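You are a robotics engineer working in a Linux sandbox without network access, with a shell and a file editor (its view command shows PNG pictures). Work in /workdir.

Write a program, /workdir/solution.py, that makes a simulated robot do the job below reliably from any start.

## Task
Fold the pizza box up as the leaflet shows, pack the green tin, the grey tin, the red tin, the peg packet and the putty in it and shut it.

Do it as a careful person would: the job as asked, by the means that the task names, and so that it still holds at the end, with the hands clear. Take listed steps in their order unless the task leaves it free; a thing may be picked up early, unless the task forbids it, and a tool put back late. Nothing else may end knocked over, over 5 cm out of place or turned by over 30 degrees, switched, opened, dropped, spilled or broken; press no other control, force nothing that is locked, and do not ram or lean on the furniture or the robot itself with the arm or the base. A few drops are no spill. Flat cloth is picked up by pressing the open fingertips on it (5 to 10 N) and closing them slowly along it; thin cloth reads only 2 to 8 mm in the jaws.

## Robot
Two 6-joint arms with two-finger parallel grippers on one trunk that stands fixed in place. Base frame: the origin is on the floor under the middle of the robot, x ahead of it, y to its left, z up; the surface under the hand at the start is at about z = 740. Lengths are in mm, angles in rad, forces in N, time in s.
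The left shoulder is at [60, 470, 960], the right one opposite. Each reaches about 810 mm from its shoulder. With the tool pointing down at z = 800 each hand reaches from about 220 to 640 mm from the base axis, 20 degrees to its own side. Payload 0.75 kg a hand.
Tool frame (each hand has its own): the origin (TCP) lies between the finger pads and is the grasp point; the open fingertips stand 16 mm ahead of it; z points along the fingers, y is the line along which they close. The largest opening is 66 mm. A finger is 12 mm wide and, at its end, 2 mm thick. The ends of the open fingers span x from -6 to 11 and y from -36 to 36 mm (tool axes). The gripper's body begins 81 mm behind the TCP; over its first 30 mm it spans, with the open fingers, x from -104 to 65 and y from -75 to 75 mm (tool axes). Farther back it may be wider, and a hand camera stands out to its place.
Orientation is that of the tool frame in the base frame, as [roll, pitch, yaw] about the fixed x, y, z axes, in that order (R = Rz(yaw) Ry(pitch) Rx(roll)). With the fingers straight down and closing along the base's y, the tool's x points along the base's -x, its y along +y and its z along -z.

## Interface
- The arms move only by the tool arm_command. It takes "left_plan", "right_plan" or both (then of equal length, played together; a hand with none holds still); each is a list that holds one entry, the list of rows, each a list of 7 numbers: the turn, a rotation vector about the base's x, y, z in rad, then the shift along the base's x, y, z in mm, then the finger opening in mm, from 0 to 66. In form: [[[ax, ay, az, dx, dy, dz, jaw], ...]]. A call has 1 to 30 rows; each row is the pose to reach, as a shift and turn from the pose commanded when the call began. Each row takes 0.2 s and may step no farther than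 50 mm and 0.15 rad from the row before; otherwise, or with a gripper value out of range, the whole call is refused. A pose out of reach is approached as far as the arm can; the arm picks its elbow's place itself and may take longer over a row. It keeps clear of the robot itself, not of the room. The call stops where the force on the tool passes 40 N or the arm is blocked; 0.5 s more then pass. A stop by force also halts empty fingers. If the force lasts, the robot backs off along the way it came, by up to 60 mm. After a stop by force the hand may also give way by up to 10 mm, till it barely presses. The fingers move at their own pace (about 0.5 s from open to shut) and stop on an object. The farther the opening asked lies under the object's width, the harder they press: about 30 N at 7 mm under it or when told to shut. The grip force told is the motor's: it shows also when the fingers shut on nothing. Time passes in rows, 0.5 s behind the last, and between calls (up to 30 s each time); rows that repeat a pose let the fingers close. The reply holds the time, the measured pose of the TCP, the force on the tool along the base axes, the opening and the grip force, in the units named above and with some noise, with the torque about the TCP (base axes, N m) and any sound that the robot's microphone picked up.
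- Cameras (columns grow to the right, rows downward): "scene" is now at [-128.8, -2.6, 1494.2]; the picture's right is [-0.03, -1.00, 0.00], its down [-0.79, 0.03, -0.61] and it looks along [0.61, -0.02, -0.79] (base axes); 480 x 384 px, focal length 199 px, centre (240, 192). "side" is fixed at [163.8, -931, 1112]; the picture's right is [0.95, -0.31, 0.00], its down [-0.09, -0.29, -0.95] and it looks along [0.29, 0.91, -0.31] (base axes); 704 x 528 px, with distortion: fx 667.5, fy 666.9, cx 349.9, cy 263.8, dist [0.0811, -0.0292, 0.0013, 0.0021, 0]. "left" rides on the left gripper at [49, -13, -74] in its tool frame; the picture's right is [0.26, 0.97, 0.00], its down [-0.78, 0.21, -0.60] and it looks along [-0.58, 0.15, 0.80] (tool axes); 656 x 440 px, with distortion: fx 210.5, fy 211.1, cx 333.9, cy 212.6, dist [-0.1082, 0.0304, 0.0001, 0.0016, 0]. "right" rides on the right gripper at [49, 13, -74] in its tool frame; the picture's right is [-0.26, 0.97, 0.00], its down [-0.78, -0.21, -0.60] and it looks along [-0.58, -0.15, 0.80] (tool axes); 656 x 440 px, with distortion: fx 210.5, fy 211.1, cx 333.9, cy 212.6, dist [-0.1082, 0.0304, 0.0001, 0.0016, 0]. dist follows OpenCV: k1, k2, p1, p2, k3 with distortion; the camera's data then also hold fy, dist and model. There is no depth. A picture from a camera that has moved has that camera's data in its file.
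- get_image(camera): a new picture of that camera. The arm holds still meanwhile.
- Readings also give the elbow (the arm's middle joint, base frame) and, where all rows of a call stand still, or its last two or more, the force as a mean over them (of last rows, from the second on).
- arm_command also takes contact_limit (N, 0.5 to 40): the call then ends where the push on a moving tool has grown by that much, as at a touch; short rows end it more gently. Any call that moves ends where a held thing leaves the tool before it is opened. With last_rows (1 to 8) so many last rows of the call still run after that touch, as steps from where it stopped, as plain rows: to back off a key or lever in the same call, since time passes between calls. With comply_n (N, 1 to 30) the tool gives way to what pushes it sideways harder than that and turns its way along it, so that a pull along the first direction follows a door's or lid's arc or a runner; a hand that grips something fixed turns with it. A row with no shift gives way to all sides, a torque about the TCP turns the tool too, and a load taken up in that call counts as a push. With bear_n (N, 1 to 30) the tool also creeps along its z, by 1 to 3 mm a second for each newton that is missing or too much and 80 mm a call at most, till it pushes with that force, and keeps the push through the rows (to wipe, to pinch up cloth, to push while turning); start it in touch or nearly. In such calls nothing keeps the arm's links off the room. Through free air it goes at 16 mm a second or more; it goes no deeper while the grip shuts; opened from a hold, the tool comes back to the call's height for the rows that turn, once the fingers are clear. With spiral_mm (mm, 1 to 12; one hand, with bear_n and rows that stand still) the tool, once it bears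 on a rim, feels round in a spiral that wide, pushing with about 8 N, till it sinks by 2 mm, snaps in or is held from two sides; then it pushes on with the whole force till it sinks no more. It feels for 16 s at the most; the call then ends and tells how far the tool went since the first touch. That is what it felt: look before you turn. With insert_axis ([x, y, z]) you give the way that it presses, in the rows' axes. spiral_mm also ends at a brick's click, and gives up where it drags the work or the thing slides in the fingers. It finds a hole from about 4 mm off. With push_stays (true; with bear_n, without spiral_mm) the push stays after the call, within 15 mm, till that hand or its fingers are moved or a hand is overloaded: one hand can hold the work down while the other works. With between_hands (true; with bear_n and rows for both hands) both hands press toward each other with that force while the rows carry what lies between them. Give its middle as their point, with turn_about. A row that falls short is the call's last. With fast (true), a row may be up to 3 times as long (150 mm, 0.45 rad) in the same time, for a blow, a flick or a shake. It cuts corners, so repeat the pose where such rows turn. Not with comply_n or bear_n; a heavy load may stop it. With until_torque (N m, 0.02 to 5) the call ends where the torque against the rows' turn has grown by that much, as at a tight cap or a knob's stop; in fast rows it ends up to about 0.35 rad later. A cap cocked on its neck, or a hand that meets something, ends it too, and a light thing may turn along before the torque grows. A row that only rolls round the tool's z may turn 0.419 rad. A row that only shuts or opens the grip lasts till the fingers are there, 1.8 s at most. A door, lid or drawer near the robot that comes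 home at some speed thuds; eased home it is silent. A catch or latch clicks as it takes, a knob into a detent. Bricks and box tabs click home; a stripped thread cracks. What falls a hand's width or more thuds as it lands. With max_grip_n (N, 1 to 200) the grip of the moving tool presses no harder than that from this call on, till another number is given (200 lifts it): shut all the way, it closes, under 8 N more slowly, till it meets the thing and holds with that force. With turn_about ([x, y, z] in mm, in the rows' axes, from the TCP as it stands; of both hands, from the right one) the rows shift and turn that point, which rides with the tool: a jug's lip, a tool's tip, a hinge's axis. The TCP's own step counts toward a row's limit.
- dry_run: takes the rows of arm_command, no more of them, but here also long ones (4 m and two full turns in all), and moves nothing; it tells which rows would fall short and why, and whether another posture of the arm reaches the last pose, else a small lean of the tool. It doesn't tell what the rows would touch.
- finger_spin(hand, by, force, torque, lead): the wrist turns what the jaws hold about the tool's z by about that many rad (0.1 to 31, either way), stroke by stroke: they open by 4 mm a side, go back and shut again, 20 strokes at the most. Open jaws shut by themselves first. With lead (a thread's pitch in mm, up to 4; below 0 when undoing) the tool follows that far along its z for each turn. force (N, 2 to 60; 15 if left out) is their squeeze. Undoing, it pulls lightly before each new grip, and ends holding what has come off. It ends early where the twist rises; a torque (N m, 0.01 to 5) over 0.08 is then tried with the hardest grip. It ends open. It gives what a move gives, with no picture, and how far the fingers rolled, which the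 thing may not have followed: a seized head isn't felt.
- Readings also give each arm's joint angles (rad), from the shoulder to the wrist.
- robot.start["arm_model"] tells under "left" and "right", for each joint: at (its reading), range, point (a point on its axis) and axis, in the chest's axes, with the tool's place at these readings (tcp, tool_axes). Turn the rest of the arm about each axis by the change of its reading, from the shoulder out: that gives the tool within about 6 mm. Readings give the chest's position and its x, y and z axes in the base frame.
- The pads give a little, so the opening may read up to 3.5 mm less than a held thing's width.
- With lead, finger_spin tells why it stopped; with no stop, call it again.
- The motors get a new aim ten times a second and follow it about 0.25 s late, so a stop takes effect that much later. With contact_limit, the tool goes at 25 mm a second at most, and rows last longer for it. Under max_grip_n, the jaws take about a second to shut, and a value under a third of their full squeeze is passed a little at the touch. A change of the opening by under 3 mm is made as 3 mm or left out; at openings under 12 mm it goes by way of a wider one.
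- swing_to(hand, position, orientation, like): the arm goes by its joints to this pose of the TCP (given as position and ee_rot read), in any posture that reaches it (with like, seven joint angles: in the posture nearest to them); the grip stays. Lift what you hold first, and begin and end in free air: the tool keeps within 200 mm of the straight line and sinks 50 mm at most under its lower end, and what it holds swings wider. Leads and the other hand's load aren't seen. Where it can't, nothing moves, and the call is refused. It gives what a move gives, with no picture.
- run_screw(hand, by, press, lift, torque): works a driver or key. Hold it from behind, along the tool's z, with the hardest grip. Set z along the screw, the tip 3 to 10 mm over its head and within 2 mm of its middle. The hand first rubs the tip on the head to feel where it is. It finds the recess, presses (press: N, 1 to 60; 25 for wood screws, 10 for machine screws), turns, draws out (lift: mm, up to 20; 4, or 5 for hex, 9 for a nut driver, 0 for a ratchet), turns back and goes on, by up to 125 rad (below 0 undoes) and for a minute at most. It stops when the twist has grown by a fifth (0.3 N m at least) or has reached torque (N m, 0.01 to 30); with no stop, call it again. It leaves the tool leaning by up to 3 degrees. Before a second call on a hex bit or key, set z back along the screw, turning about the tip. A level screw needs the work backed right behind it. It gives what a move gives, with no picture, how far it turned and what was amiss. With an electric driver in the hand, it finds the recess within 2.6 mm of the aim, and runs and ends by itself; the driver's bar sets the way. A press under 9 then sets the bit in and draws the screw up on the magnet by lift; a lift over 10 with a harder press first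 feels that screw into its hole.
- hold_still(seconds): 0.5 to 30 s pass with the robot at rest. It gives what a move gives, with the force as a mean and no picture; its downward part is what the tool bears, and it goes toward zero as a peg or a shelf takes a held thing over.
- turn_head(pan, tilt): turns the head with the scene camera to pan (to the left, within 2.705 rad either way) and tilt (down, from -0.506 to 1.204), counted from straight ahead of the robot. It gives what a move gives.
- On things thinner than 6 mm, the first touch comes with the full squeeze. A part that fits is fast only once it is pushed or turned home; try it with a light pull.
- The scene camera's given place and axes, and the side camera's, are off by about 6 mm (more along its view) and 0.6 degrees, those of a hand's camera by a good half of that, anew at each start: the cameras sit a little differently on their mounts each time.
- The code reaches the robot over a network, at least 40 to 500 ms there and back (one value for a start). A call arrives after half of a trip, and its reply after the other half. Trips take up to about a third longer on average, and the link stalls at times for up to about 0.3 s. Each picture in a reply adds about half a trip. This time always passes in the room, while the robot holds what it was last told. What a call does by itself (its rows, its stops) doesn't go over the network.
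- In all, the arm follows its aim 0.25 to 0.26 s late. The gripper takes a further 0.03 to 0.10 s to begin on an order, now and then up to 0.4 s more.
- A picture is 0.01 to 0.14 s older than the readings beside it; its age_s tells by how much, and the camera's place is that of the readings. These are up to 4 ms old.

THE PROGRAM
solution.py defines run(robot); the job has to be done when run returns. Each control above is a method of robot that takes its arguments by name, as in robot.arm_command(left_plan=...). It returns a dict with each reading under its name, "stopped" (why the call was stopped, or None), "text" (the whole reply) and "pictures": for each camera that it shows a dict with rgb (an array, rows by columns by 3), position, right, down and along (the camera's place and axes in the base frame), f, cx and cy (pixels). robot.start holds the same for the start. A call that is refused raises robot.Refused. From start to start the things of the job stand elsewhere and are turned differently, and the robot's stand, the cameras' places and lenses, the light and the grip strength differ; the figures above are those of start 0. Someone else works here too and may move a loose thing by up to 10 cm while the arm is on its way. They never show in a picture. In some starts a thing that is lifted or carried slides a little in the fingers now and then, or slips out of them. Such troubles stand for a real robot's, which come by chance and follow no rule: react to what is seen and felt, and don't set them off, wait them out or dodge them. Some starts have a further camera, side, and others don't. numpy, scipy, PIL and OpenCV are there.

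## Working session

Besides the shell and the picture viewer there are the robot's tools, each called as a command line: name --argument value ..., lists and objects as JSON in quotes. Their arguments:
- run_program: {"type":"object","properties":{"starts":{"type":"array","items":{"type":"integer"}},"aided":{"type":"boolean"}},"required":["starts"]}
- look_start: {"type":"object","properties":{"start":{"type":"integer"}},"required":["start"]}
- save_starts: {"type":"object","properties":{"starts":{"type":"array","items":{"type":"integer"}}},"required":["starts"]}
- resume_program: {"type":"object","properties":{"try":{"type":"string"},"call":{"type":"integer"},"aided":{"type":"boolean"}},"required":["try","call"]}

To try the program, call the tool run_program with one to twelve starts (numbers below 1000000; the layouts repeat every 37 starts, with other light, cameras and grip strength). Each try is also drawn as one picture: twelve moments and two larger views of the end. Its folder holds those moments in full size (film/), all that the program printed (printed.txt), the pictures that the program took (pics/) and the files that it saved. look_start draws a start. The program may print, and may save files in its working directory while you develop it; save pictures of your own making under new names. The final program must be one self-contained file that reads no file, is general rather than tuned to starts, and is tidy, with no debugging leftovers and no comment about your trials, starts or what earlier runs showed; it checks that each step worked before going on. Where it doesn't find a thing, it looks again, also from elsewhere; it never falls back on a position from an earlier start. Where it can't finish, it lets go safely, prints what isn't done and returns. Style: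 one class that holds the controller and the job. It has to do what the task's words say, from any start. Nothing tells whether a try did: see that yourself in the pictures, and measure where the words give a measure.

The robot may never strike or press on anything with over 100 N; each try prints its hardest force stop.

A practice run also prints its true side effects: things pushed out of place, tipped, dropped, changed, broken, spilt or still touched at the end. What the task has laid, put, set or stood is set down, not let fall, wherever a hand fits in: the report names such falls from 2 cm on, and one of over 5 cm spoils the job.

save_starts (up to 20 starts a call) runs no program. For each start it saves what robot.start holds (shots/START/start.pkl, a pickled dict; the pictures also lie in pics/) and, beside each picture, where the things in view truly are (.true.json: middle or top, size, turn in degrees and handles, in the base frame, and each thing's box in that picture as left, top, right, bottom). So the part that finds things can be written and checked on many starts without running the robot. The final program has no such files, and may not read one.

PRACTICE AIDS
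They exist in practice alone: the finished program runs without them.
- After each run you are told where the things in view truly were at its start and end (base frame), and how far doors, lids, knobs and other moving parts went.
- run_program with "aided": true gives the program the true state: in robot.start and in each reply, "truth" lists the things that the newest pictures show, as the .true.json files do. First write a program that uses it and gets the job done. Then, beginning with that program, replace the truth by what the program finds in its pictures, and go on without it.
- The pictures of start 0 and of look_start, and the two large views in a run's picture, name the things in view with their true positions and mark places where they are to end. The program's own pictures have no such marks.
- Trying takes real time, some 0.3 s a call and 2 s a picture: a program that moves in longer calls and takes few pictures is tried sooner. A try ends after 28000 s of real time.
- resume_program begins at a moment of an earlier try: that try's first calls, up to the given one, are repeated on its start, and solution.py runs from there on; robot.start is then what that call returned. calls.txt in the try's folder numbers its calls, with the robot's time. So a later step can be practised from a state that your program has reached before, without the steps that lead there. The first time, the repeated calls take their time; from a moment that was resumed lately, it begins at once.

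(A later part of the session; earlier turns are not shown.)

```bash
cd /workdir && wc -l src/*.py && cat src/10_head.py src/20_ctrl.py
```

```text
  411 src/10_head.py
  255 src/20_ctrl.py
  288 src/30_vision.py
  210 src/35_things.py
  407 src/40_job.py
    3 src/90_main.py
 1574 total
"""Fold a pizza box from its flat blank, pack five things into it and shut it."""

import re
from contextlib import suppress
from functools import partial
from itertools import product
from types import SimpleNamespace

import cv2
import numpy as np
from scipy.ndimage import map_coordinates
from scipy.spatial.transform import Rotation

# ---------------------------------------------------------------- the robot
HANDS = {"left": 1, "right": -1}
JOINTS = [0, 1, 3, 4, 5, 6]
TABLE_Z = 740.0
STAND_X, STAND_Z = 179.0, 833.0
TIP = np.array([3.0, 0.0, 16.0])
TIP_CORNERS = np.array([[5.3, -33.3, -0.3], [5.3, 33.3, -0.3]])
TIP_HALF = 5.3
OPEN = 66.0
UP = np.array([0.0, 0.0, 1.0])
DOWN = np.diag([-1.0, 1.0, -1.0])
ROW_TIME, ROW_SHIFT, ROW_TURN = 0.2, 48.0, 0.14
MOST_PUSH = 30.0
BASE = np.eye(4)

# The hand as boxes in the fingertip frame: from and to in x, in y from its middle, and in z.
FINGER_BOXES = np.array([[-9, 9, 0, 7, -12, 0], [-14, 14, 0, 12, -26, -12],
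                         [-20, 20, 0, 19, -44, -26], [-27, 27, 0, 28, -91, -44]])
BODY_BOXES = np.array([[-30, 30, 0, 75, -116, -91], [30, 62, 0, 28, -111, -91],
                       [-113, -30, 0, 25, -151, -111], [-33, 33, 0, 33, -245, -116]])

# Joint lag in rad: sag per unit of gravity load, and friction without and with that load.
LINK_WEIGHTS = np.array([0.8, 0.35, 1.0])
SAG = np.array([0.0, 24.8, 26.3, 74.0, 49.0, 0.0]) / 1000
FRICTION = np.array([4.9, 1.2, 6.0, 2.2, 2.0, 5.0]) / 1000
LOAD_FRICTION = np.array([0.0, 14.5, 3.7, 9.0, 9.0, 0.0]) / 1000
STIFFNESS = np.array([90, 265, 227, 78, 80, 20]) * 1000.0  # N mm per rad

# Spread of what is calibrated: joint zeros, shift and tilt of an arm's foot, camera mount.
ARM_SPREAD = np.array([.015, .012, .012, .045, .045, .045, 8, 8, 5, .003, .003,
                       2.5, 2.5, 3, .004, .004, .004])
CAMERA_SPREAD = np.array([5, 5, 8, .008, .008, .008])

# ---------------------------------------------------------------- the box
# Box frame: origin on the table under the middle of the floor, u across the blank away from
# the robot, v toward the front wall, w up.
CARD = 2.8
SIDE_U, WALL_V, EAR_V, WALL_H = 91.5, 96.6, 93.2, 53.0
TOP_V, INNER_V, INNER_END_V = 149.6, 156.3, 206.3
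WING_U, WING_END_U, FLAP_V, FLAP_END_V = 86.9, 131.5, 332.6, 378.0
FAR, FRONT = np.array([1.0, 0.0, 0.0]), np.array([0.0, 1.0, 0.0])
SIDES = {1: "far", -1: "near"}
FRONT_U = 5.0  # where the left hand works on the front wall
SPRING_BACK = 0.6  # the share of a fold that stays
WORK_PLACE = np.array([395.0, -12.0, 0.0])  # x, y and turn at which both hands reach every panel
PACK_PLACE = np.array([345.0, -12.0, 0.0])  # leaves room for a hand behind the far side
GUESSES = np.array([(0, 0, 0), (0, 70, 0), (0, -70, 0), (0, 0, 0.4), (0, 0, -0.4),
                    (-70, 0, 0), (70, 0, 0)])  # from where it is sought, when it has been moved

# ---------------------------------------------------------------- the things to pack
# A colour is a cone in the plane of red over green and blue over green (logarithms against the
# white table): its direction, its half opening in degrees, and where its apex lies.
THINGS = {
    name: SimpleNamespace(size=np.array(size, float), round=size[0] == size[1],
                          hue=np.array(hue), opening=opening, apex=apex)
    for name, size, hue, opening, apex in (
        ("green tin", (33, 33, 24), (-0.99, -0.15), 22, 0.18),
        ("grey tin", (33, 33, 24), (-0.7, 0.7), 33, -0.14),
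        ("red tin", (33, 33, 24), (1.0, -0.05), 28, 0.18),
        ("peg packet", (53, 36, 18), (0.08, -1.0), 16, 0.2),
        ("putty", (58, 34, 20), (-0.6, 0.8), 26, 0.15))}
TIN_HOMES = np.array([(-54, 32), (0, 44), (54, 32)])  # in the box frame
BLOCK_HOMES = np.array([(-36, -40), (36, -40)])
PARKING = [(574, y) for y in range(-355, 201, 15)] + [(525, 190)]
LEAFLET_X, LEAFLET_SLOPE = 610.0, 0.5

# Where the left and the right hand look from: x, y, height, yaw, lean along x and along y.
BOX_STATION = ((395, 125, 160, -90, 0, 10), (395, -300, 200, 90, 0, -10))
SEARCH_STATIONS = (((500, 150, 210, 0, -18, 8), (500, -220, 210, 0, -18, -5)),
                   ((390, 70, 200, 0, -8, 12), (390, -250, 200, 0, -8, 0)),
                   ((570, 250, 190, 0, -22, 0), (560, -350, 190, 0, -18, 0)),
                   ((300, 130, 200, 0, 0, 5), (300, -250, 200, 0, 0, -5)))


def mirrored(half):
    return half + [(-u, v) for u, v in reversed(half)]


def make_panels():
    """Each panel's parent, a point and the direction of its crease, and its flat outline."""
    table = {
        "floor": (None, (0, 0), (1, 0), mirrored([(SIDE_U, WALL_V), (SIDE_U, -WALL_V)])),
        "front": ("floor", (0, WALL_V), (1, 0), mirrored([(92.5, TOP_V), (92.5, WALL_V)])),
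        "top": ("front", (0, TOP_V), (1, 0), mirrored([(88.7, INNER_V), (88.7, TOP_V)])),
        "inner": ("top", (0, INNER_V), (1, 0), mirrored(
            [(33, INNER_END_V), (34, 209.2), (67, 209.2), (68, INNER_END_V), (86, INNER_END_V),
             (88.5, INNER_V)])),
        "back": ("floor", (0, -WALL_V), (-1, 0), mirrored([(90, -WALL_V), (90, -TOP_V)])),
        "lid": ("back", (0, -TOP_V), (-1, 0), mirrored([(WING_U, -TOP_V), (WING_U, -FLAP_V)])),
        "flap": ("lid", (0, -FLAP_V), (-1, 0), mirrored([(82.3, -FLAP_V), (70.2, -FLAP_END_V)])),
    }
    for name, s in (("far", 1), ("near", -1)):
        side = [(SIDE_U, EAR_V), (144.4, EAR_V), (144.4, -EAR_V), (SIDE_U, -EAR_V)]
        front_ear = [(94, EAR_V), (94, 152), (132.4, 152), (142.3, 133.5), (142.3, EAR_V)]
        back_ear = [(142.3, -EAR_V), (142.3, -134), (132.6, -153.4), (94, -153.4), (94, -EAR_V)]
        wing = [(WING_U, -157.7), (98.4, -160.9), (107.7, -168.2), (116.8, -179.5),
                (124.1, -191.5), (WING_END_U, -207.7), (WING_END_U, -309.8), (WING_U, -327.6)]
        for part, parent, point, axis, outline in (
                ("side", "floor", (SIDE_U, 0), (0, -s), side),
                ("front ear", name + " side", (118, EAR_V), (1, 0), front_ear),
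                ("back ear", name + " side", (118, -EAR_V), (-1, 0), back_ear),
                ("wing", "lid", (WING_U, -241), (0, -s), wing)):
            table[f"{name} {part}"] = (parent, (s * point[0], point[1]), axis,
                                       [(s * u, v) for u, v in outline[::s]])
    return {name: SimpleNamespace(parent=parent, point=np.array([*point, CARD / 2]),
                                  axis=np.array([*axis, 0.0]),
                                  outline=np.array([(u, v, CARD / 2) for u, v in outline]))
            for name, (parent, point, axis, outline) in table.items()}


PANELS = make_panels()


# ---------------------------------------------------------------- geometry
def unit(vector):
    vector = np.asarray(vector, float)
    return vector / (np.linalg.norm(vector, axis=-1, keepdims=True) + 1e-12)


def turn(vector):
    return cv2.Rodrigues(np.asarray(vector, float))[0]


def turn_vector(rotation):
    return Rotation.from_matrix(rotation).as_rotvec()


def turn_deg(axis, degrees):
    return turn(unit(axis) * np.radians(degrees))


def pose(rotation=None, position=(0, 0, 0)):
    result = np.eye(4)
    if rotation is not None:
        result[:3, :3] = rotation
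    result[:3, 3] = position
    return result


def inverse(frame):
    return pose(frame[:3, :3].T, -frame[:3, :3].T @ frame[:3, 3])


def apply(frame, points):
    return np.asarray(points, float) @ frame[:3, :3].T + frame[:3, 3]


def about(rotation, point):
    return pose(rotation, point - rotation @ point)


def shifted(frame, shift):
    return pose(frame[:3, :3], frame[:3, 3] + shift)


def step_toward(start, end):
    """The end pose, or the pose on the way to it that one row may reach."""
    shift, spin = end[:3, 3] - start[:3, 3], turn_vector(end[:3, :3] @ start[:3, :3].T)
    share = 1 / max(1, np.linalg.norm(shift) / ROW_SHIFT, np.linalg.norm(spin) / ROW_TURN)
    return pose(turn(share * spin) @ start[:3, :3], start[:3, 3] + share * shift)


def cos(degrees):
    return np.cos(np.radians(degrees))


def sin(degrees):
    return np.sin(np.radians(degrees))


def tool(yaw=0.0, lean_u=0.0, lean_v=0.0):
    """A hand's rotation: rolled by yaw, the wrist leaning toward +v, then toward +u (degrees)."""
    lean = turn_deg((0, 1, 0), lean_u) @ turn_deg((-1, 0, 0), lean_v)
    return lean @ turn_deg(UP, yaw) @ DOWN


def stop(position, rotation, jaw=0.0, push=(0, 0, 0), finger=(0, 0, 0)):
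    """A waypoint. The position is that of the middle between the fingertips, or else that of
    the lowest inner corner of the fingertip which lies in the direction `finger`."""
    side = np.sign(np.round(rotation[:, 1] @ finger, 3))
    corner = (np.clip(-60 * rotation[2, 0], -TIP_HALF, TIP_HALF) * np.any(finger), side * jaw / 2, 0)
    return SimpleNamespace(pose=pose(rotation, position - rotation @ corner), jaw=float(jaw),
                           push=np.array(push, float))


def carried(frame, waypoint):
    return SimpleNamespace(pose=frame @ waypoint.pose, jaw=waypoint.jaw,
                           push=frame[:3, :3] @ waypoint.push)


def on_table(place):
    return pose(turn((0, 0, place[2])), (place[0], place[1], TABLE_Z))


def panel_frames(angles):
    """For each panel the map from flat-blank coordinates to the box frame."""
    frames = {None: np.eye(4)}
    for name, panel in PANELS.items():
        fold = about(turn_deg(panel.axis, angles.get(name, 0.0)), panel.point)
        frames[name] = frames[panel.parent] @ fold
    del frames[None]
    return frames


def within(outline, points):
    """Which of the 2D points lie inside the polygon."""
    x, y = points[..., 0, None], points[..., 1, None]
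    a, b = outline, np.roll(outline, -1, axis=0)
    cross = a[:, 0] + (y - a[:, 1]) * (b[:, 0] - a[:, 0]) / (b[:, 1] - a[:, 1] + 1e-9)
    return (((a[:, 1] > y) != (b[:, 1] > y)) & (x < cross)).sum(-1) % 2 == 1


def on_blank(points):
    return np.any([within(panel.outline, points) for panel in PANELS.values()], axis=0)


def make_rim(step=4.0):
    """Points round all panels of the flat blank, their outward normals and their panels."""
    points, normals, owners = [], [], []
    for k, panel in enumerate(PANELS.values()):
        for a, b in zip(panel.outline, np.roll(panel.outline, -1, axis=0)):
            length, along = np.linalg.norm(b - a), unit(b - a)
            for t in np.linspace(2, length - 2, int(length / step)) if length > 6 else ():
                points.append(a + along * t)
                normals.append(np.cross(UP, along))
                owners.append(k)
    return SimpleNamespace(points=np.array(points), normals=np.array(normals), owners=np.array(owners))


RIM = make_rim()


def folded(angles, owners, points, weight=1.0):
    """Points of the flat blank (directions, with weight 0) in the frame of the folded box."""
    frames = np.array(list(panel_frames(angles).values()))[owners]
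    return np.einsum("nij,nj->ni", frames[:, :3, :3], points) + weight * frames[:, :3, 3]


def cast(eye, points, level=0.0):
    """Where the lines from the eye through the points meet a level; heights count from the table."""
    return eye[:2] + (points - eye)[..., :2] * (eye[2] - level) / np.maximum(eye[2] - points[..., 2:], 10)


def top_face(name, place):
    """The outline of a thing's top face, with its height above the table."""
    thing, angles = THINGS[name], np.radians(np.arange(0, 360, 22.5))
    ring = np.c_[np.cos(angles), np.sin(angles)]
    if not thing.round:
        ring /= np.abs(ring).max(1, keepdims=True)
    return apply(on_table(place), np.c_[ring / 2, np.ones(16)] * thing.size) - TABLE_Z * UP


def clearance(target, jaw, obstacles, load=None):
    """The least distance of the hand, and of a load of that size, from the obstacle points,
    or of the hand's body from the table."""
    boxes = [FINGER_BOXES + (0, 0, jaw / 2, jaw / 2, 0, 0), BODY_BOXES]
    if load is not None:
        boxes.append([[-load[0] / 2, load[0] / 2, 0, jaw / 2, -load[2], 8]])
    boxes, local = np.vstack(boxes)[:, None], apply(inverse(target), obstacles)
    local[:, 1] = np.abs(local[:, 1])
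    local = local[(np.abs(local[:, 0]) < 150) & (local[:, 1] < 110)]
    beyond = np.maximum(np.maximum(boxes[..., ::2] - local, local - boxes[..., 1::2]), 0)
    low = (BODY_BOXES.reshape(-1, 3, 2) * np.c_[[target[2, 0], -abs(target[2, 1]), target[2, 2]]]).min(2).sum(1)
    return min(np.sqrt((beyond ** 2).sum(-1).min(initial=35.0 ** 2)), low.min() + target[2, 3] - TABLE_Z - 6)


# ---------------------------------------------------------------- fitting
def climb(score, values, steps, scales):
    """Raise the score by trying steps, ever finer ones; return the values and their score."""
    best = score(values)
    for scale, step in product(scales, steps):
        for trial in [values + k * scale * step for k in (-1, 1, -2, 2, -3, 3)]:
            gain = score(trial) - best
            if gain > 0:
                values, best = trial, best + gain
    return values, best


def descend(values, prior, spread, terms):
    """Robust Gauss-Newton steps on the values, in place. A term holds a misfit function,
    the indices of the values that it depends on, its weight and its outlier scale."""
    for _ in range(3):
        normal = np.diag(1 / spread ** 2)
        slope = normal @ (values - prior)
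        for misfit, free, weight, scale in terms:
            residual, columns = misfit(), []
            for k in free:
                values[k] += spread[k] * 1e-4
                columns.append((misfit() - residual) / (spread[k] * 1e-4))
                values[k] -= spread[k] * 1e-4
            jacobian = np.array(columns)
            weighted = jacobian * weight / (1 + (residual / scale) ** 2) ** 1.5
            normal[np.ix_(free, free)] += weighted @ jacobian.T
            slope[free] += weighted @ residual
        values -= np.linalg.solve(normal, slope)


# ---------------------------------------------------------------- pictures
def camera_mount(hand):
    """The hand camera's nominal pose in the fingertip frame."""
    s = HANDS[hand]
    along = unit([-0.577, 0.1528 * s, 0.802])
    right = unit([0.256 * s, 0.9667, 0.0])
    return pose(np.c_[right, np.cross(along, right), along], [48.7, -12.87 * s, -74.9] - TIP)


def project(view, camera, points):
    """Pixels of the points, and whether they lie in the picture."""
    local = (points - camera[:3, 3]) @ camera[:3, :3]
    ahead = local[..., 2] > 0.36 * np.linalg.norm(local, axis=-1)
    depth = np.where(ahead, local[..., 2], 1e6)
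    x, y = local[..., 0] / depth, local[..., 1] / depth
    k1, k2, p1, p2, k3 = view.dist
    r2 = x * x + y * y
    gain = 1 + r2 * (k1 + r2 * (k2 + r2 * k3))
    column = (x * gain + 2 * p1 * x * y + p2 * (r2 + 2 * x * x)) * view.lens[0, 0] + view.lens[0, 2]
    row = (y * gain + p1 * (r2 + 2 * y * y) + 2 * p2 * x * y) * view.lens[1, 1] + view.lens[1, 2]
< truncated lines 339-393 >
...= np.gradient(plan, cell)
    power = dx * dx + dy * dy + 0.02 ** 2
    parts = (((dx * dx - dy * dy) / power, np.cos), (2 * dx * dy / power, np.sin))
    sectors = [sum(ring_mean(part, cell, inner, outer, lambda a: 6 * wave(2 * a) * (a // (np.pi / 3) % 6 == k))
                   for part, wave in parts) for k in range(6)]
    return (np.mean(sectors, axis=0) + np.min(sectors, axis=0)) / 2


def image_normals(view, camera, points, normals, tangents):
    """Pixels of points on an edge, the edge's outward normals there, and which are in view."""
    pixels, seen = project(view, camera, points)
    along = project(view, camera, points + tangents)[0] - pixels
    across = unit(np.stack([along[:, 1], -along[:, 0]], axis=1))
    outward = project(view, camera, points + normals)[0] - pixels
    return pixels, across * np.sign((outward * across).sum(1))[:, None], seen


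def strongest_step(strength, offsets, reach):
    """For each row of edge strengths, the sub-pixel offset of its best peak and the peak."""
    rows = np.arange(len(strength))
    best = 3 + np.argmax(strength[:, 3:-3] * np.exp(-0.5 * (offsets[3:-3] / reach) ** 2), axis=1)
    near = best[:, None] + np.arange(-3, 4)
    peak = strength[rows, best]
    weight = np.maximum(strength[rows[:, None], near] - 0.4 * peak[:, None], 0) + 1e-9
    return (weight * offsets[near]).sum(1) / weight.sum(1), peak


class Setback(Exception):
    """A step did not go as planned."""


class PizzaBoxJob:
    """The controller of both arms, their perception, and the job itself."""

    def __init__(self, robot):
        self.robot = robot
        self.reply = robot.start
        self.arms = {hand: self.make_arm(hand) for hand in HANDS}
        self.errors = {name: np.zeros(len(ARM_SPREAD if name in HANDS else CAMERA_SPREAD))
                       for name in robot.start["pictures"]}
        self.place, self.goal = np.zeros(3), WORK_PLACE
        self.angles = {name: 0.0 for name in PANELS}
        self.things = {}
        self.sounds = []
        self.loose = ()
        for hand in HANDS:
            self.resync(hand)

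    # ------------------------------------------------------------ kinematics
    def make_arm(self, hand):
        model = self.reply["arm_model"][hand]
        points = np.array(model["point"])[JOINTS] + np.round(self.reply["chest position"])
        upper = points[2] - points[1]
        forward = np.cross(model["axis"][1], (0, 0, 1))
        return SimpleNamespace(
            shoulder=points[1], upper=np.linalg.norm(upper),
            kink=np.arctan2(upper @ forward, upper[2]) - model["at"][1],
            fore=np.linalg.norm(points[4] - points[2]),
            hand=TIP + (0, 0, np.linalg.norm(np.subtract(model["tcp"], model["point"][5]))),
            limits=np.array(model["range"])[JOINTS], sense=-HANDS[hand], jaw=OPEN,
            joints=None, command=None, drift=np.zeros(6), push=np.zeros(3),
            most_push=MOST_PUSH)

    def chain(self, hand, joints):
        """Fingertip pose, joint places and joint axes of the nominal arm."""
        arm, q = self.arms[hand], joints
        waist = turn((0, 0, arm.sense * q[0]))
        fore = waist @ turn((0, q[1] + q[2] - np.pi / 2, 0)) @ turn((arm.sense * q[3], 0, 0))
        end = fore @ turn((0, q[4], 0)) @ turn((arm.sense * q[5], 0, 0)) @ turn((0, np.pi / 2, 0))
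        lift = q[1] + arm.kink
        elbow = arm.shoulder + waist @ (np.sin(lift), 0, np.cos(lift)) * arm.upper
        wrist = elbow + fore[:, 0] * arm.fore
        places = np.array([arm.shoulder, arm.shoulder, elbow, wrist, wrist, wrist])
        axes = np.array([arm.sense * waist[:, 2], waist[:, 1], waist[:, 1],
                         arm.sense * fore[:, 0], fore[:, 1], arm.sense * end[:, 2]])
        return pose(end, wrist + end @ arm.hand), places, axes

    def nominal_joints(self, hand, target):
        """Joint angles of the nominal arm for a fingertip pose, elbow up and wrist down."""
        arm = self.arms[hand]
        x, y, z = target[:3, 3] - target[:3, :3] @ arm.hand - arm.shoulder
        span = min(np.linalg.norm([x, y, z]), arm.upper + arm.fore - 0.01)
        a, b = arm.upper, arm.fore
        lift = np.arctan2(np.hypot(x, y), z) - np.arccos((a * a + span ** 2 - b * b) / (2 * a * span))
        bend = np.pi - np.arccos((a * a + b * b - span ** 2) / (2 * a * b))
        heading = np.arctan2(y, x)
        fore = turn((0, 0, heading)) @ turn((0, lift + bend - np.pi / 2, 0))
        rest = fore.T @ target[:3, :3] @ turn((0, -np.pi / 2, 0))
        return np.array([arm.sense * heading, lift - arm.kink, bend + arm.kink,
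                         arm.sense * np.arctan2(rest[1, 0], -rest[2, 0]),
                         np.arccos(np.clip(rest[0, 0], -1, 1)),
                         arm.sense * np.arctan2(rest[0, 1], rest[0, 2])])

    def foot_error(self, hand):
        error = self.errors[hand]
        return shifted(about(turn((*error[9:11], 0)), self.arms[hand].shoulder), error[6:9])

    def tip_at(self, hand, joints):
        """Where the fingertips truly are at these joint readings."""
        return self.foot_error(hand) @ self.chain(hand, joints + self.errors[hand][:6])[0]

    def joints_for(self, hand, target):
        nominal = self.nominal_joints(hand, inverse(self.foot_error(hand)) @ target)
        return nominal - self.errors[hand][:6]

    def slack(self, hand, target):
        """How far (rad) the pose keeps the joints from their limits and singular postures."""
        joints, limits = self.joints_for(hand, target), self.arms[hand].limits
        return min(*(joints - limits[:, 0] - 0.08), *(limits[:, 1] - 0.08 - joints),
                   joints[2] - 0.62, joints[4] - 0.25)

    def read_joints(self, hand):
        rotation = Rotation.from_euler("xyz", self.reply[hand + "_ee_rot"]).as_matrix()
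        return self.nominal_joints(
            hand, pose(rotation, self.reply[hand + "_position"] + rotation @ TIP))

    def tip(self, hand):
        """Where the fingertips have got to."""
        return self.tip_at(hand, self.read_joints(hand))

    def lag(self, hand):
        """How far the fingertips are from where they were sent, in the box's axes."""
        return (self.tip(hand) - self.aim(hand))[:3, 3] @ self.box()[:3, :3]

    def aim(self, hand):
        """Where the fingertips were last sent."""
        return self.tip_at(hand, self.arms[hand].joints)

    def command_for(self, hand, joints, drift):
        """The TCP command that lands the soft arm on these joints when they move as in drift."""
        frame, places, axes = self.chain(hand, joints)
        masses = np.array([places[2], places[4], places[4] + 100 * frame[:3, 2]])
        levers = np.cross(masses[None] - places[:, None], (0, 0, -0.001))
        moments = np.einsum("jmk,jk->jm", levers, axes)
        moments[3:, 0] = 0
        load = moments @ LINK_WEIGHTS
        sent = joints - SAG * load + drift * (FRICTION + LOAD_FRICTION * np.abs(load))
        sent += self.strain(hand, joints)
        return self.chain(hand, sent)[0] @ pose(None, -TIP)

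    def strain(self, hand, joints):
        """How far the joints must be overdriven for the fingertips to push as wanted."""
        arm, (frame, places, axes) = self.arms[hand], self.chain(hand, joints)
        push = arm.push / max(1, np.linalg.norm(arm.push) / arm.most_push)
        return np.cross(axes, frame[:3, 3] - places) @ push / STIFFNESS

    # ------------------------------------------------------------ motion
    def resync(self, hand):
        """Take the command from the readings, where it isn't known."""
        arm = self.arms[hand]
        arm.joints, arm.drift, arm.push = self.read_joints(hand), np.zeros(6), np.zeros(3)
        arm.command = self.command_for(hand, arm.joints, arm.drift)

    def anchor(self, hand):
        """Command the hand to where it is, so that its command is known again."""
        self.resync(hand)
        with suppress(self.robot.Refused):
            self.swing(hand, self.tip(hand))

    def swing(self, hand, target):
        """Go to a pose in free air by an absolute command, so that the command is known."""
        arm = self.arms[hand]
        joints = self.joints_for(hand, target)
        drift = np.clip((joints - arm.joints) / 0.02, -1, 1)
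        command = self.command_for(hand, joints, drift)
        self.reply = self.robot.swing_to(
            hand=hand, position=command[:3, 3].tolist(),
            orientation=Rotation.from_matrix(command[:3, :3]).as_euler("xyz").tolist(),
            like=np.insert(joints, 2, 0.0).tolist())
        arm.joints, arm.drift, arm.command = joints, drift, command

    def between(self, hand, start, end):
        """A function for the poses from start to end; the wrist rolls the way that it can."""
        normal = np.cross(start[:3, 2], end[:3, 2])
        lean = unit(normal) * np.arctan2(np.linalg.norm(normal), start[:3, 2] @ end[:3, 2])
        roll = turn_vector((turn(lean) @ start[:3, :3]).T @ end[:3, :3])[2]
        wrist = self.joints_for(hand, end)[5] - self.joints_for(hand, start)[5]
        roll += 2 * np.pi * round((self.arms[hand].sense * wrist - roll) / (2 * np.pi))
        shift = end[:3, 3] - start[:3, 3]

        def at(t):
            return pose(turn(lean * t) @ start[:3, :3] @ turn((0, 0, roll * t)),
                        start[:3, 3] + shift * t)
        return at, np.linalg.norm(shift), np.hypot(np.linalg.norm(lean), roll)

    def last_stop(self, hand):
        arm = self.arms[hand]
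        return SimpleNamespace(pose=self.aim(hand), jaw=arm.jaw, push=arm.push)

    def move(self, paths, speed=150.0, frame=None):
        """Lead the hands through their waypoints, which are given in the box frame unless another
        frame is named. Two hands keep step waypoint by waypoint."""
        frame = self.box() if frame is None else frame
        stops = {hand: [self.last_stop(hand)] + [carried(frame, point) for point in path]
                 for hand, path in paths.items()}
        for hand, path in stops.items():
            for point in path[1:]:
                point.pose = self.reachable(hand, point.pose, -0.1)
        rows = {hand: [] for hand in paths}
        for k in range(max(map(len, stops.values())) - 1):
            ends = {hand: (path + path[-1:] * (k + 1))[k:k + 2] for hand, path in stops.items()}
            legs, count = {}, 0.01
            for hand, (a, b) in ends.items():
                legs[hand], length, angle = self.between(hand, a.pose, b.pose)
                count = max(count, (length + abs(b.jaw - a.jaw) / 4) / (speed * ROW_TIME),
                            angle / np.clip(speed / 500, 0.04, 0.11),
                            np.linalg.norm(b.push - a.push) / 3)
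            for t in np.linspace(0, 1, int(np.ceil(count - 0.001)) + 1)[1:]:
                for hand, (a, b) in ends.items():
                    rows[hand].append(SimpleNamespace(
                        pose=legs[hand](t), jaw=a.jaw + (b.jaw - a.jaw) * t,
                        push=a.push + (b.push - a.push) * t))
        # The jaws answer about a row sooner than the arm does, so they are told a row later.
        if any(len({point.jaw for point in path}) > 1 for path in stops.values()):
            for hand, points in rows.items():
                jaws = [self.arms[hand].jaw] + [point.jaw for point in points]
                rows[hand] = [SimpleNamespace(pose=point.pose, jaw=jaw, push=point.push)
                              for point, jaw in zip(points + points[-1:], jaws)]
        self.play(rows)

    def plan(self, hand, points):
        """The rows of one call for these waypoints (base frame)."""
        arm, rows = self.arms[hand], []
        origin = arm.command
        for point in points:
            before = arm.joints + self.strain(hand, arm.joints)
            arm.joints = self.joints_for(hand, point.pose)
            arm.push, arm.jaw = point.push, float(np.clip(point.jaw, 0, OPEN))
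            step = arm.joints + self.strain(hand, arm.joints) - before
            arm.drift = np.clip(arm.drift + step / 0.0005, -1, 1)
            arm.command = step_toward(arm.command, self.command_for(hand, arm.joints, arm.drift))
            rows.append([*turn_vector(arm.command[:3, :3] @ origin[:3, :3].T).tolist(),
                         *(arm.command[:3, 3] - origin[:3, 3]).tolist(), arm.jaw])
        return rows

    def play(self, rows):
        """Send waypoints (base frame) as they are, one a row."""
        if any(self.slack(hand, point.pose) < -0.2 for hand in rows for point in rows[hand]):
            raise Setback("a pose is out of reach")
        while any(rows.values()):
            plans = {hand + "_plan": [self.plan(hand, points[:30])] for hand, points in rows.items()}
            self.reply = self.robot.arm_command(**plans)
            self.sounds += re.findall(r"\w+", str(self.reply.get("heard")))
            short = [hand for hand in rows if hand + " hand out of reach" in self.reply["text"]]
            done = self.take_up(rows, self.reply["stopped"]) if self.reply["stopped"] else 30
            for hand in short:
                self.anchor(hand)
            rows = {hand: points[done:] for hand, points in rows.items()}

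    def take_up(self, rows, reason):
        """After a harmless stop, bring both hands back to where they left off, and tell the row.
        Card that yields between the jaws reads as a slip, and a firm press as an overload."""
        goals = {hand: [self.last_stop(hand)] for hand in HANDS}
        pushes = {hand: min(np.linalg.norm(arm.push), arm.most_push) for hand, arm in self.arms.items()}
        harmless = "held thing" in reason
        for hand, push in pushes.items():
            if hand in reason and "force" in reason and push > 19.5:
                self.arms[hand].most_push, harmless = push - 4, min(pushes.values()) < 12
            self.anchor(hand)
        row = re.search(r"row (\d+)", reason)
        if not (row and harmless):
            raise Setback(reason)
        goals.update({hand: points[:int(row[1])][-1:] for hand, points in rows.items()})
        self.move({hand: [stop(point.pose[:3, 3], point.pose[:3, :3], point.jaw), point]
                   for hand, (point,) in goals.items()}, 40, BASE)
        return int(row[1])

    def grip(self, hand, jaw):
        """Set the finger opening with the arm at rest; return the opening reached."""
        self.arms[hand].jaw = float(jaw)
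        self.play({hand: [self.last_stop(hand)] * 2})
        return self.gap(hand)

    def reachable(self, hand, target, margin=0.1):
        """The pose, leant toward the shoulder by as much as the arm needs to reach it."""
        axis = np.cross((0, 0, 1), self.arms[hand].shoulder - target[:3, 3])
        for degrees in range(60):
            leant = pose(turn_deg(axis, degrees) @ target[:3, :3], target[:3, 3])
            if self.joints_for(hand, leant)[2] > 0.62 + margin:
                break
        return leant
```

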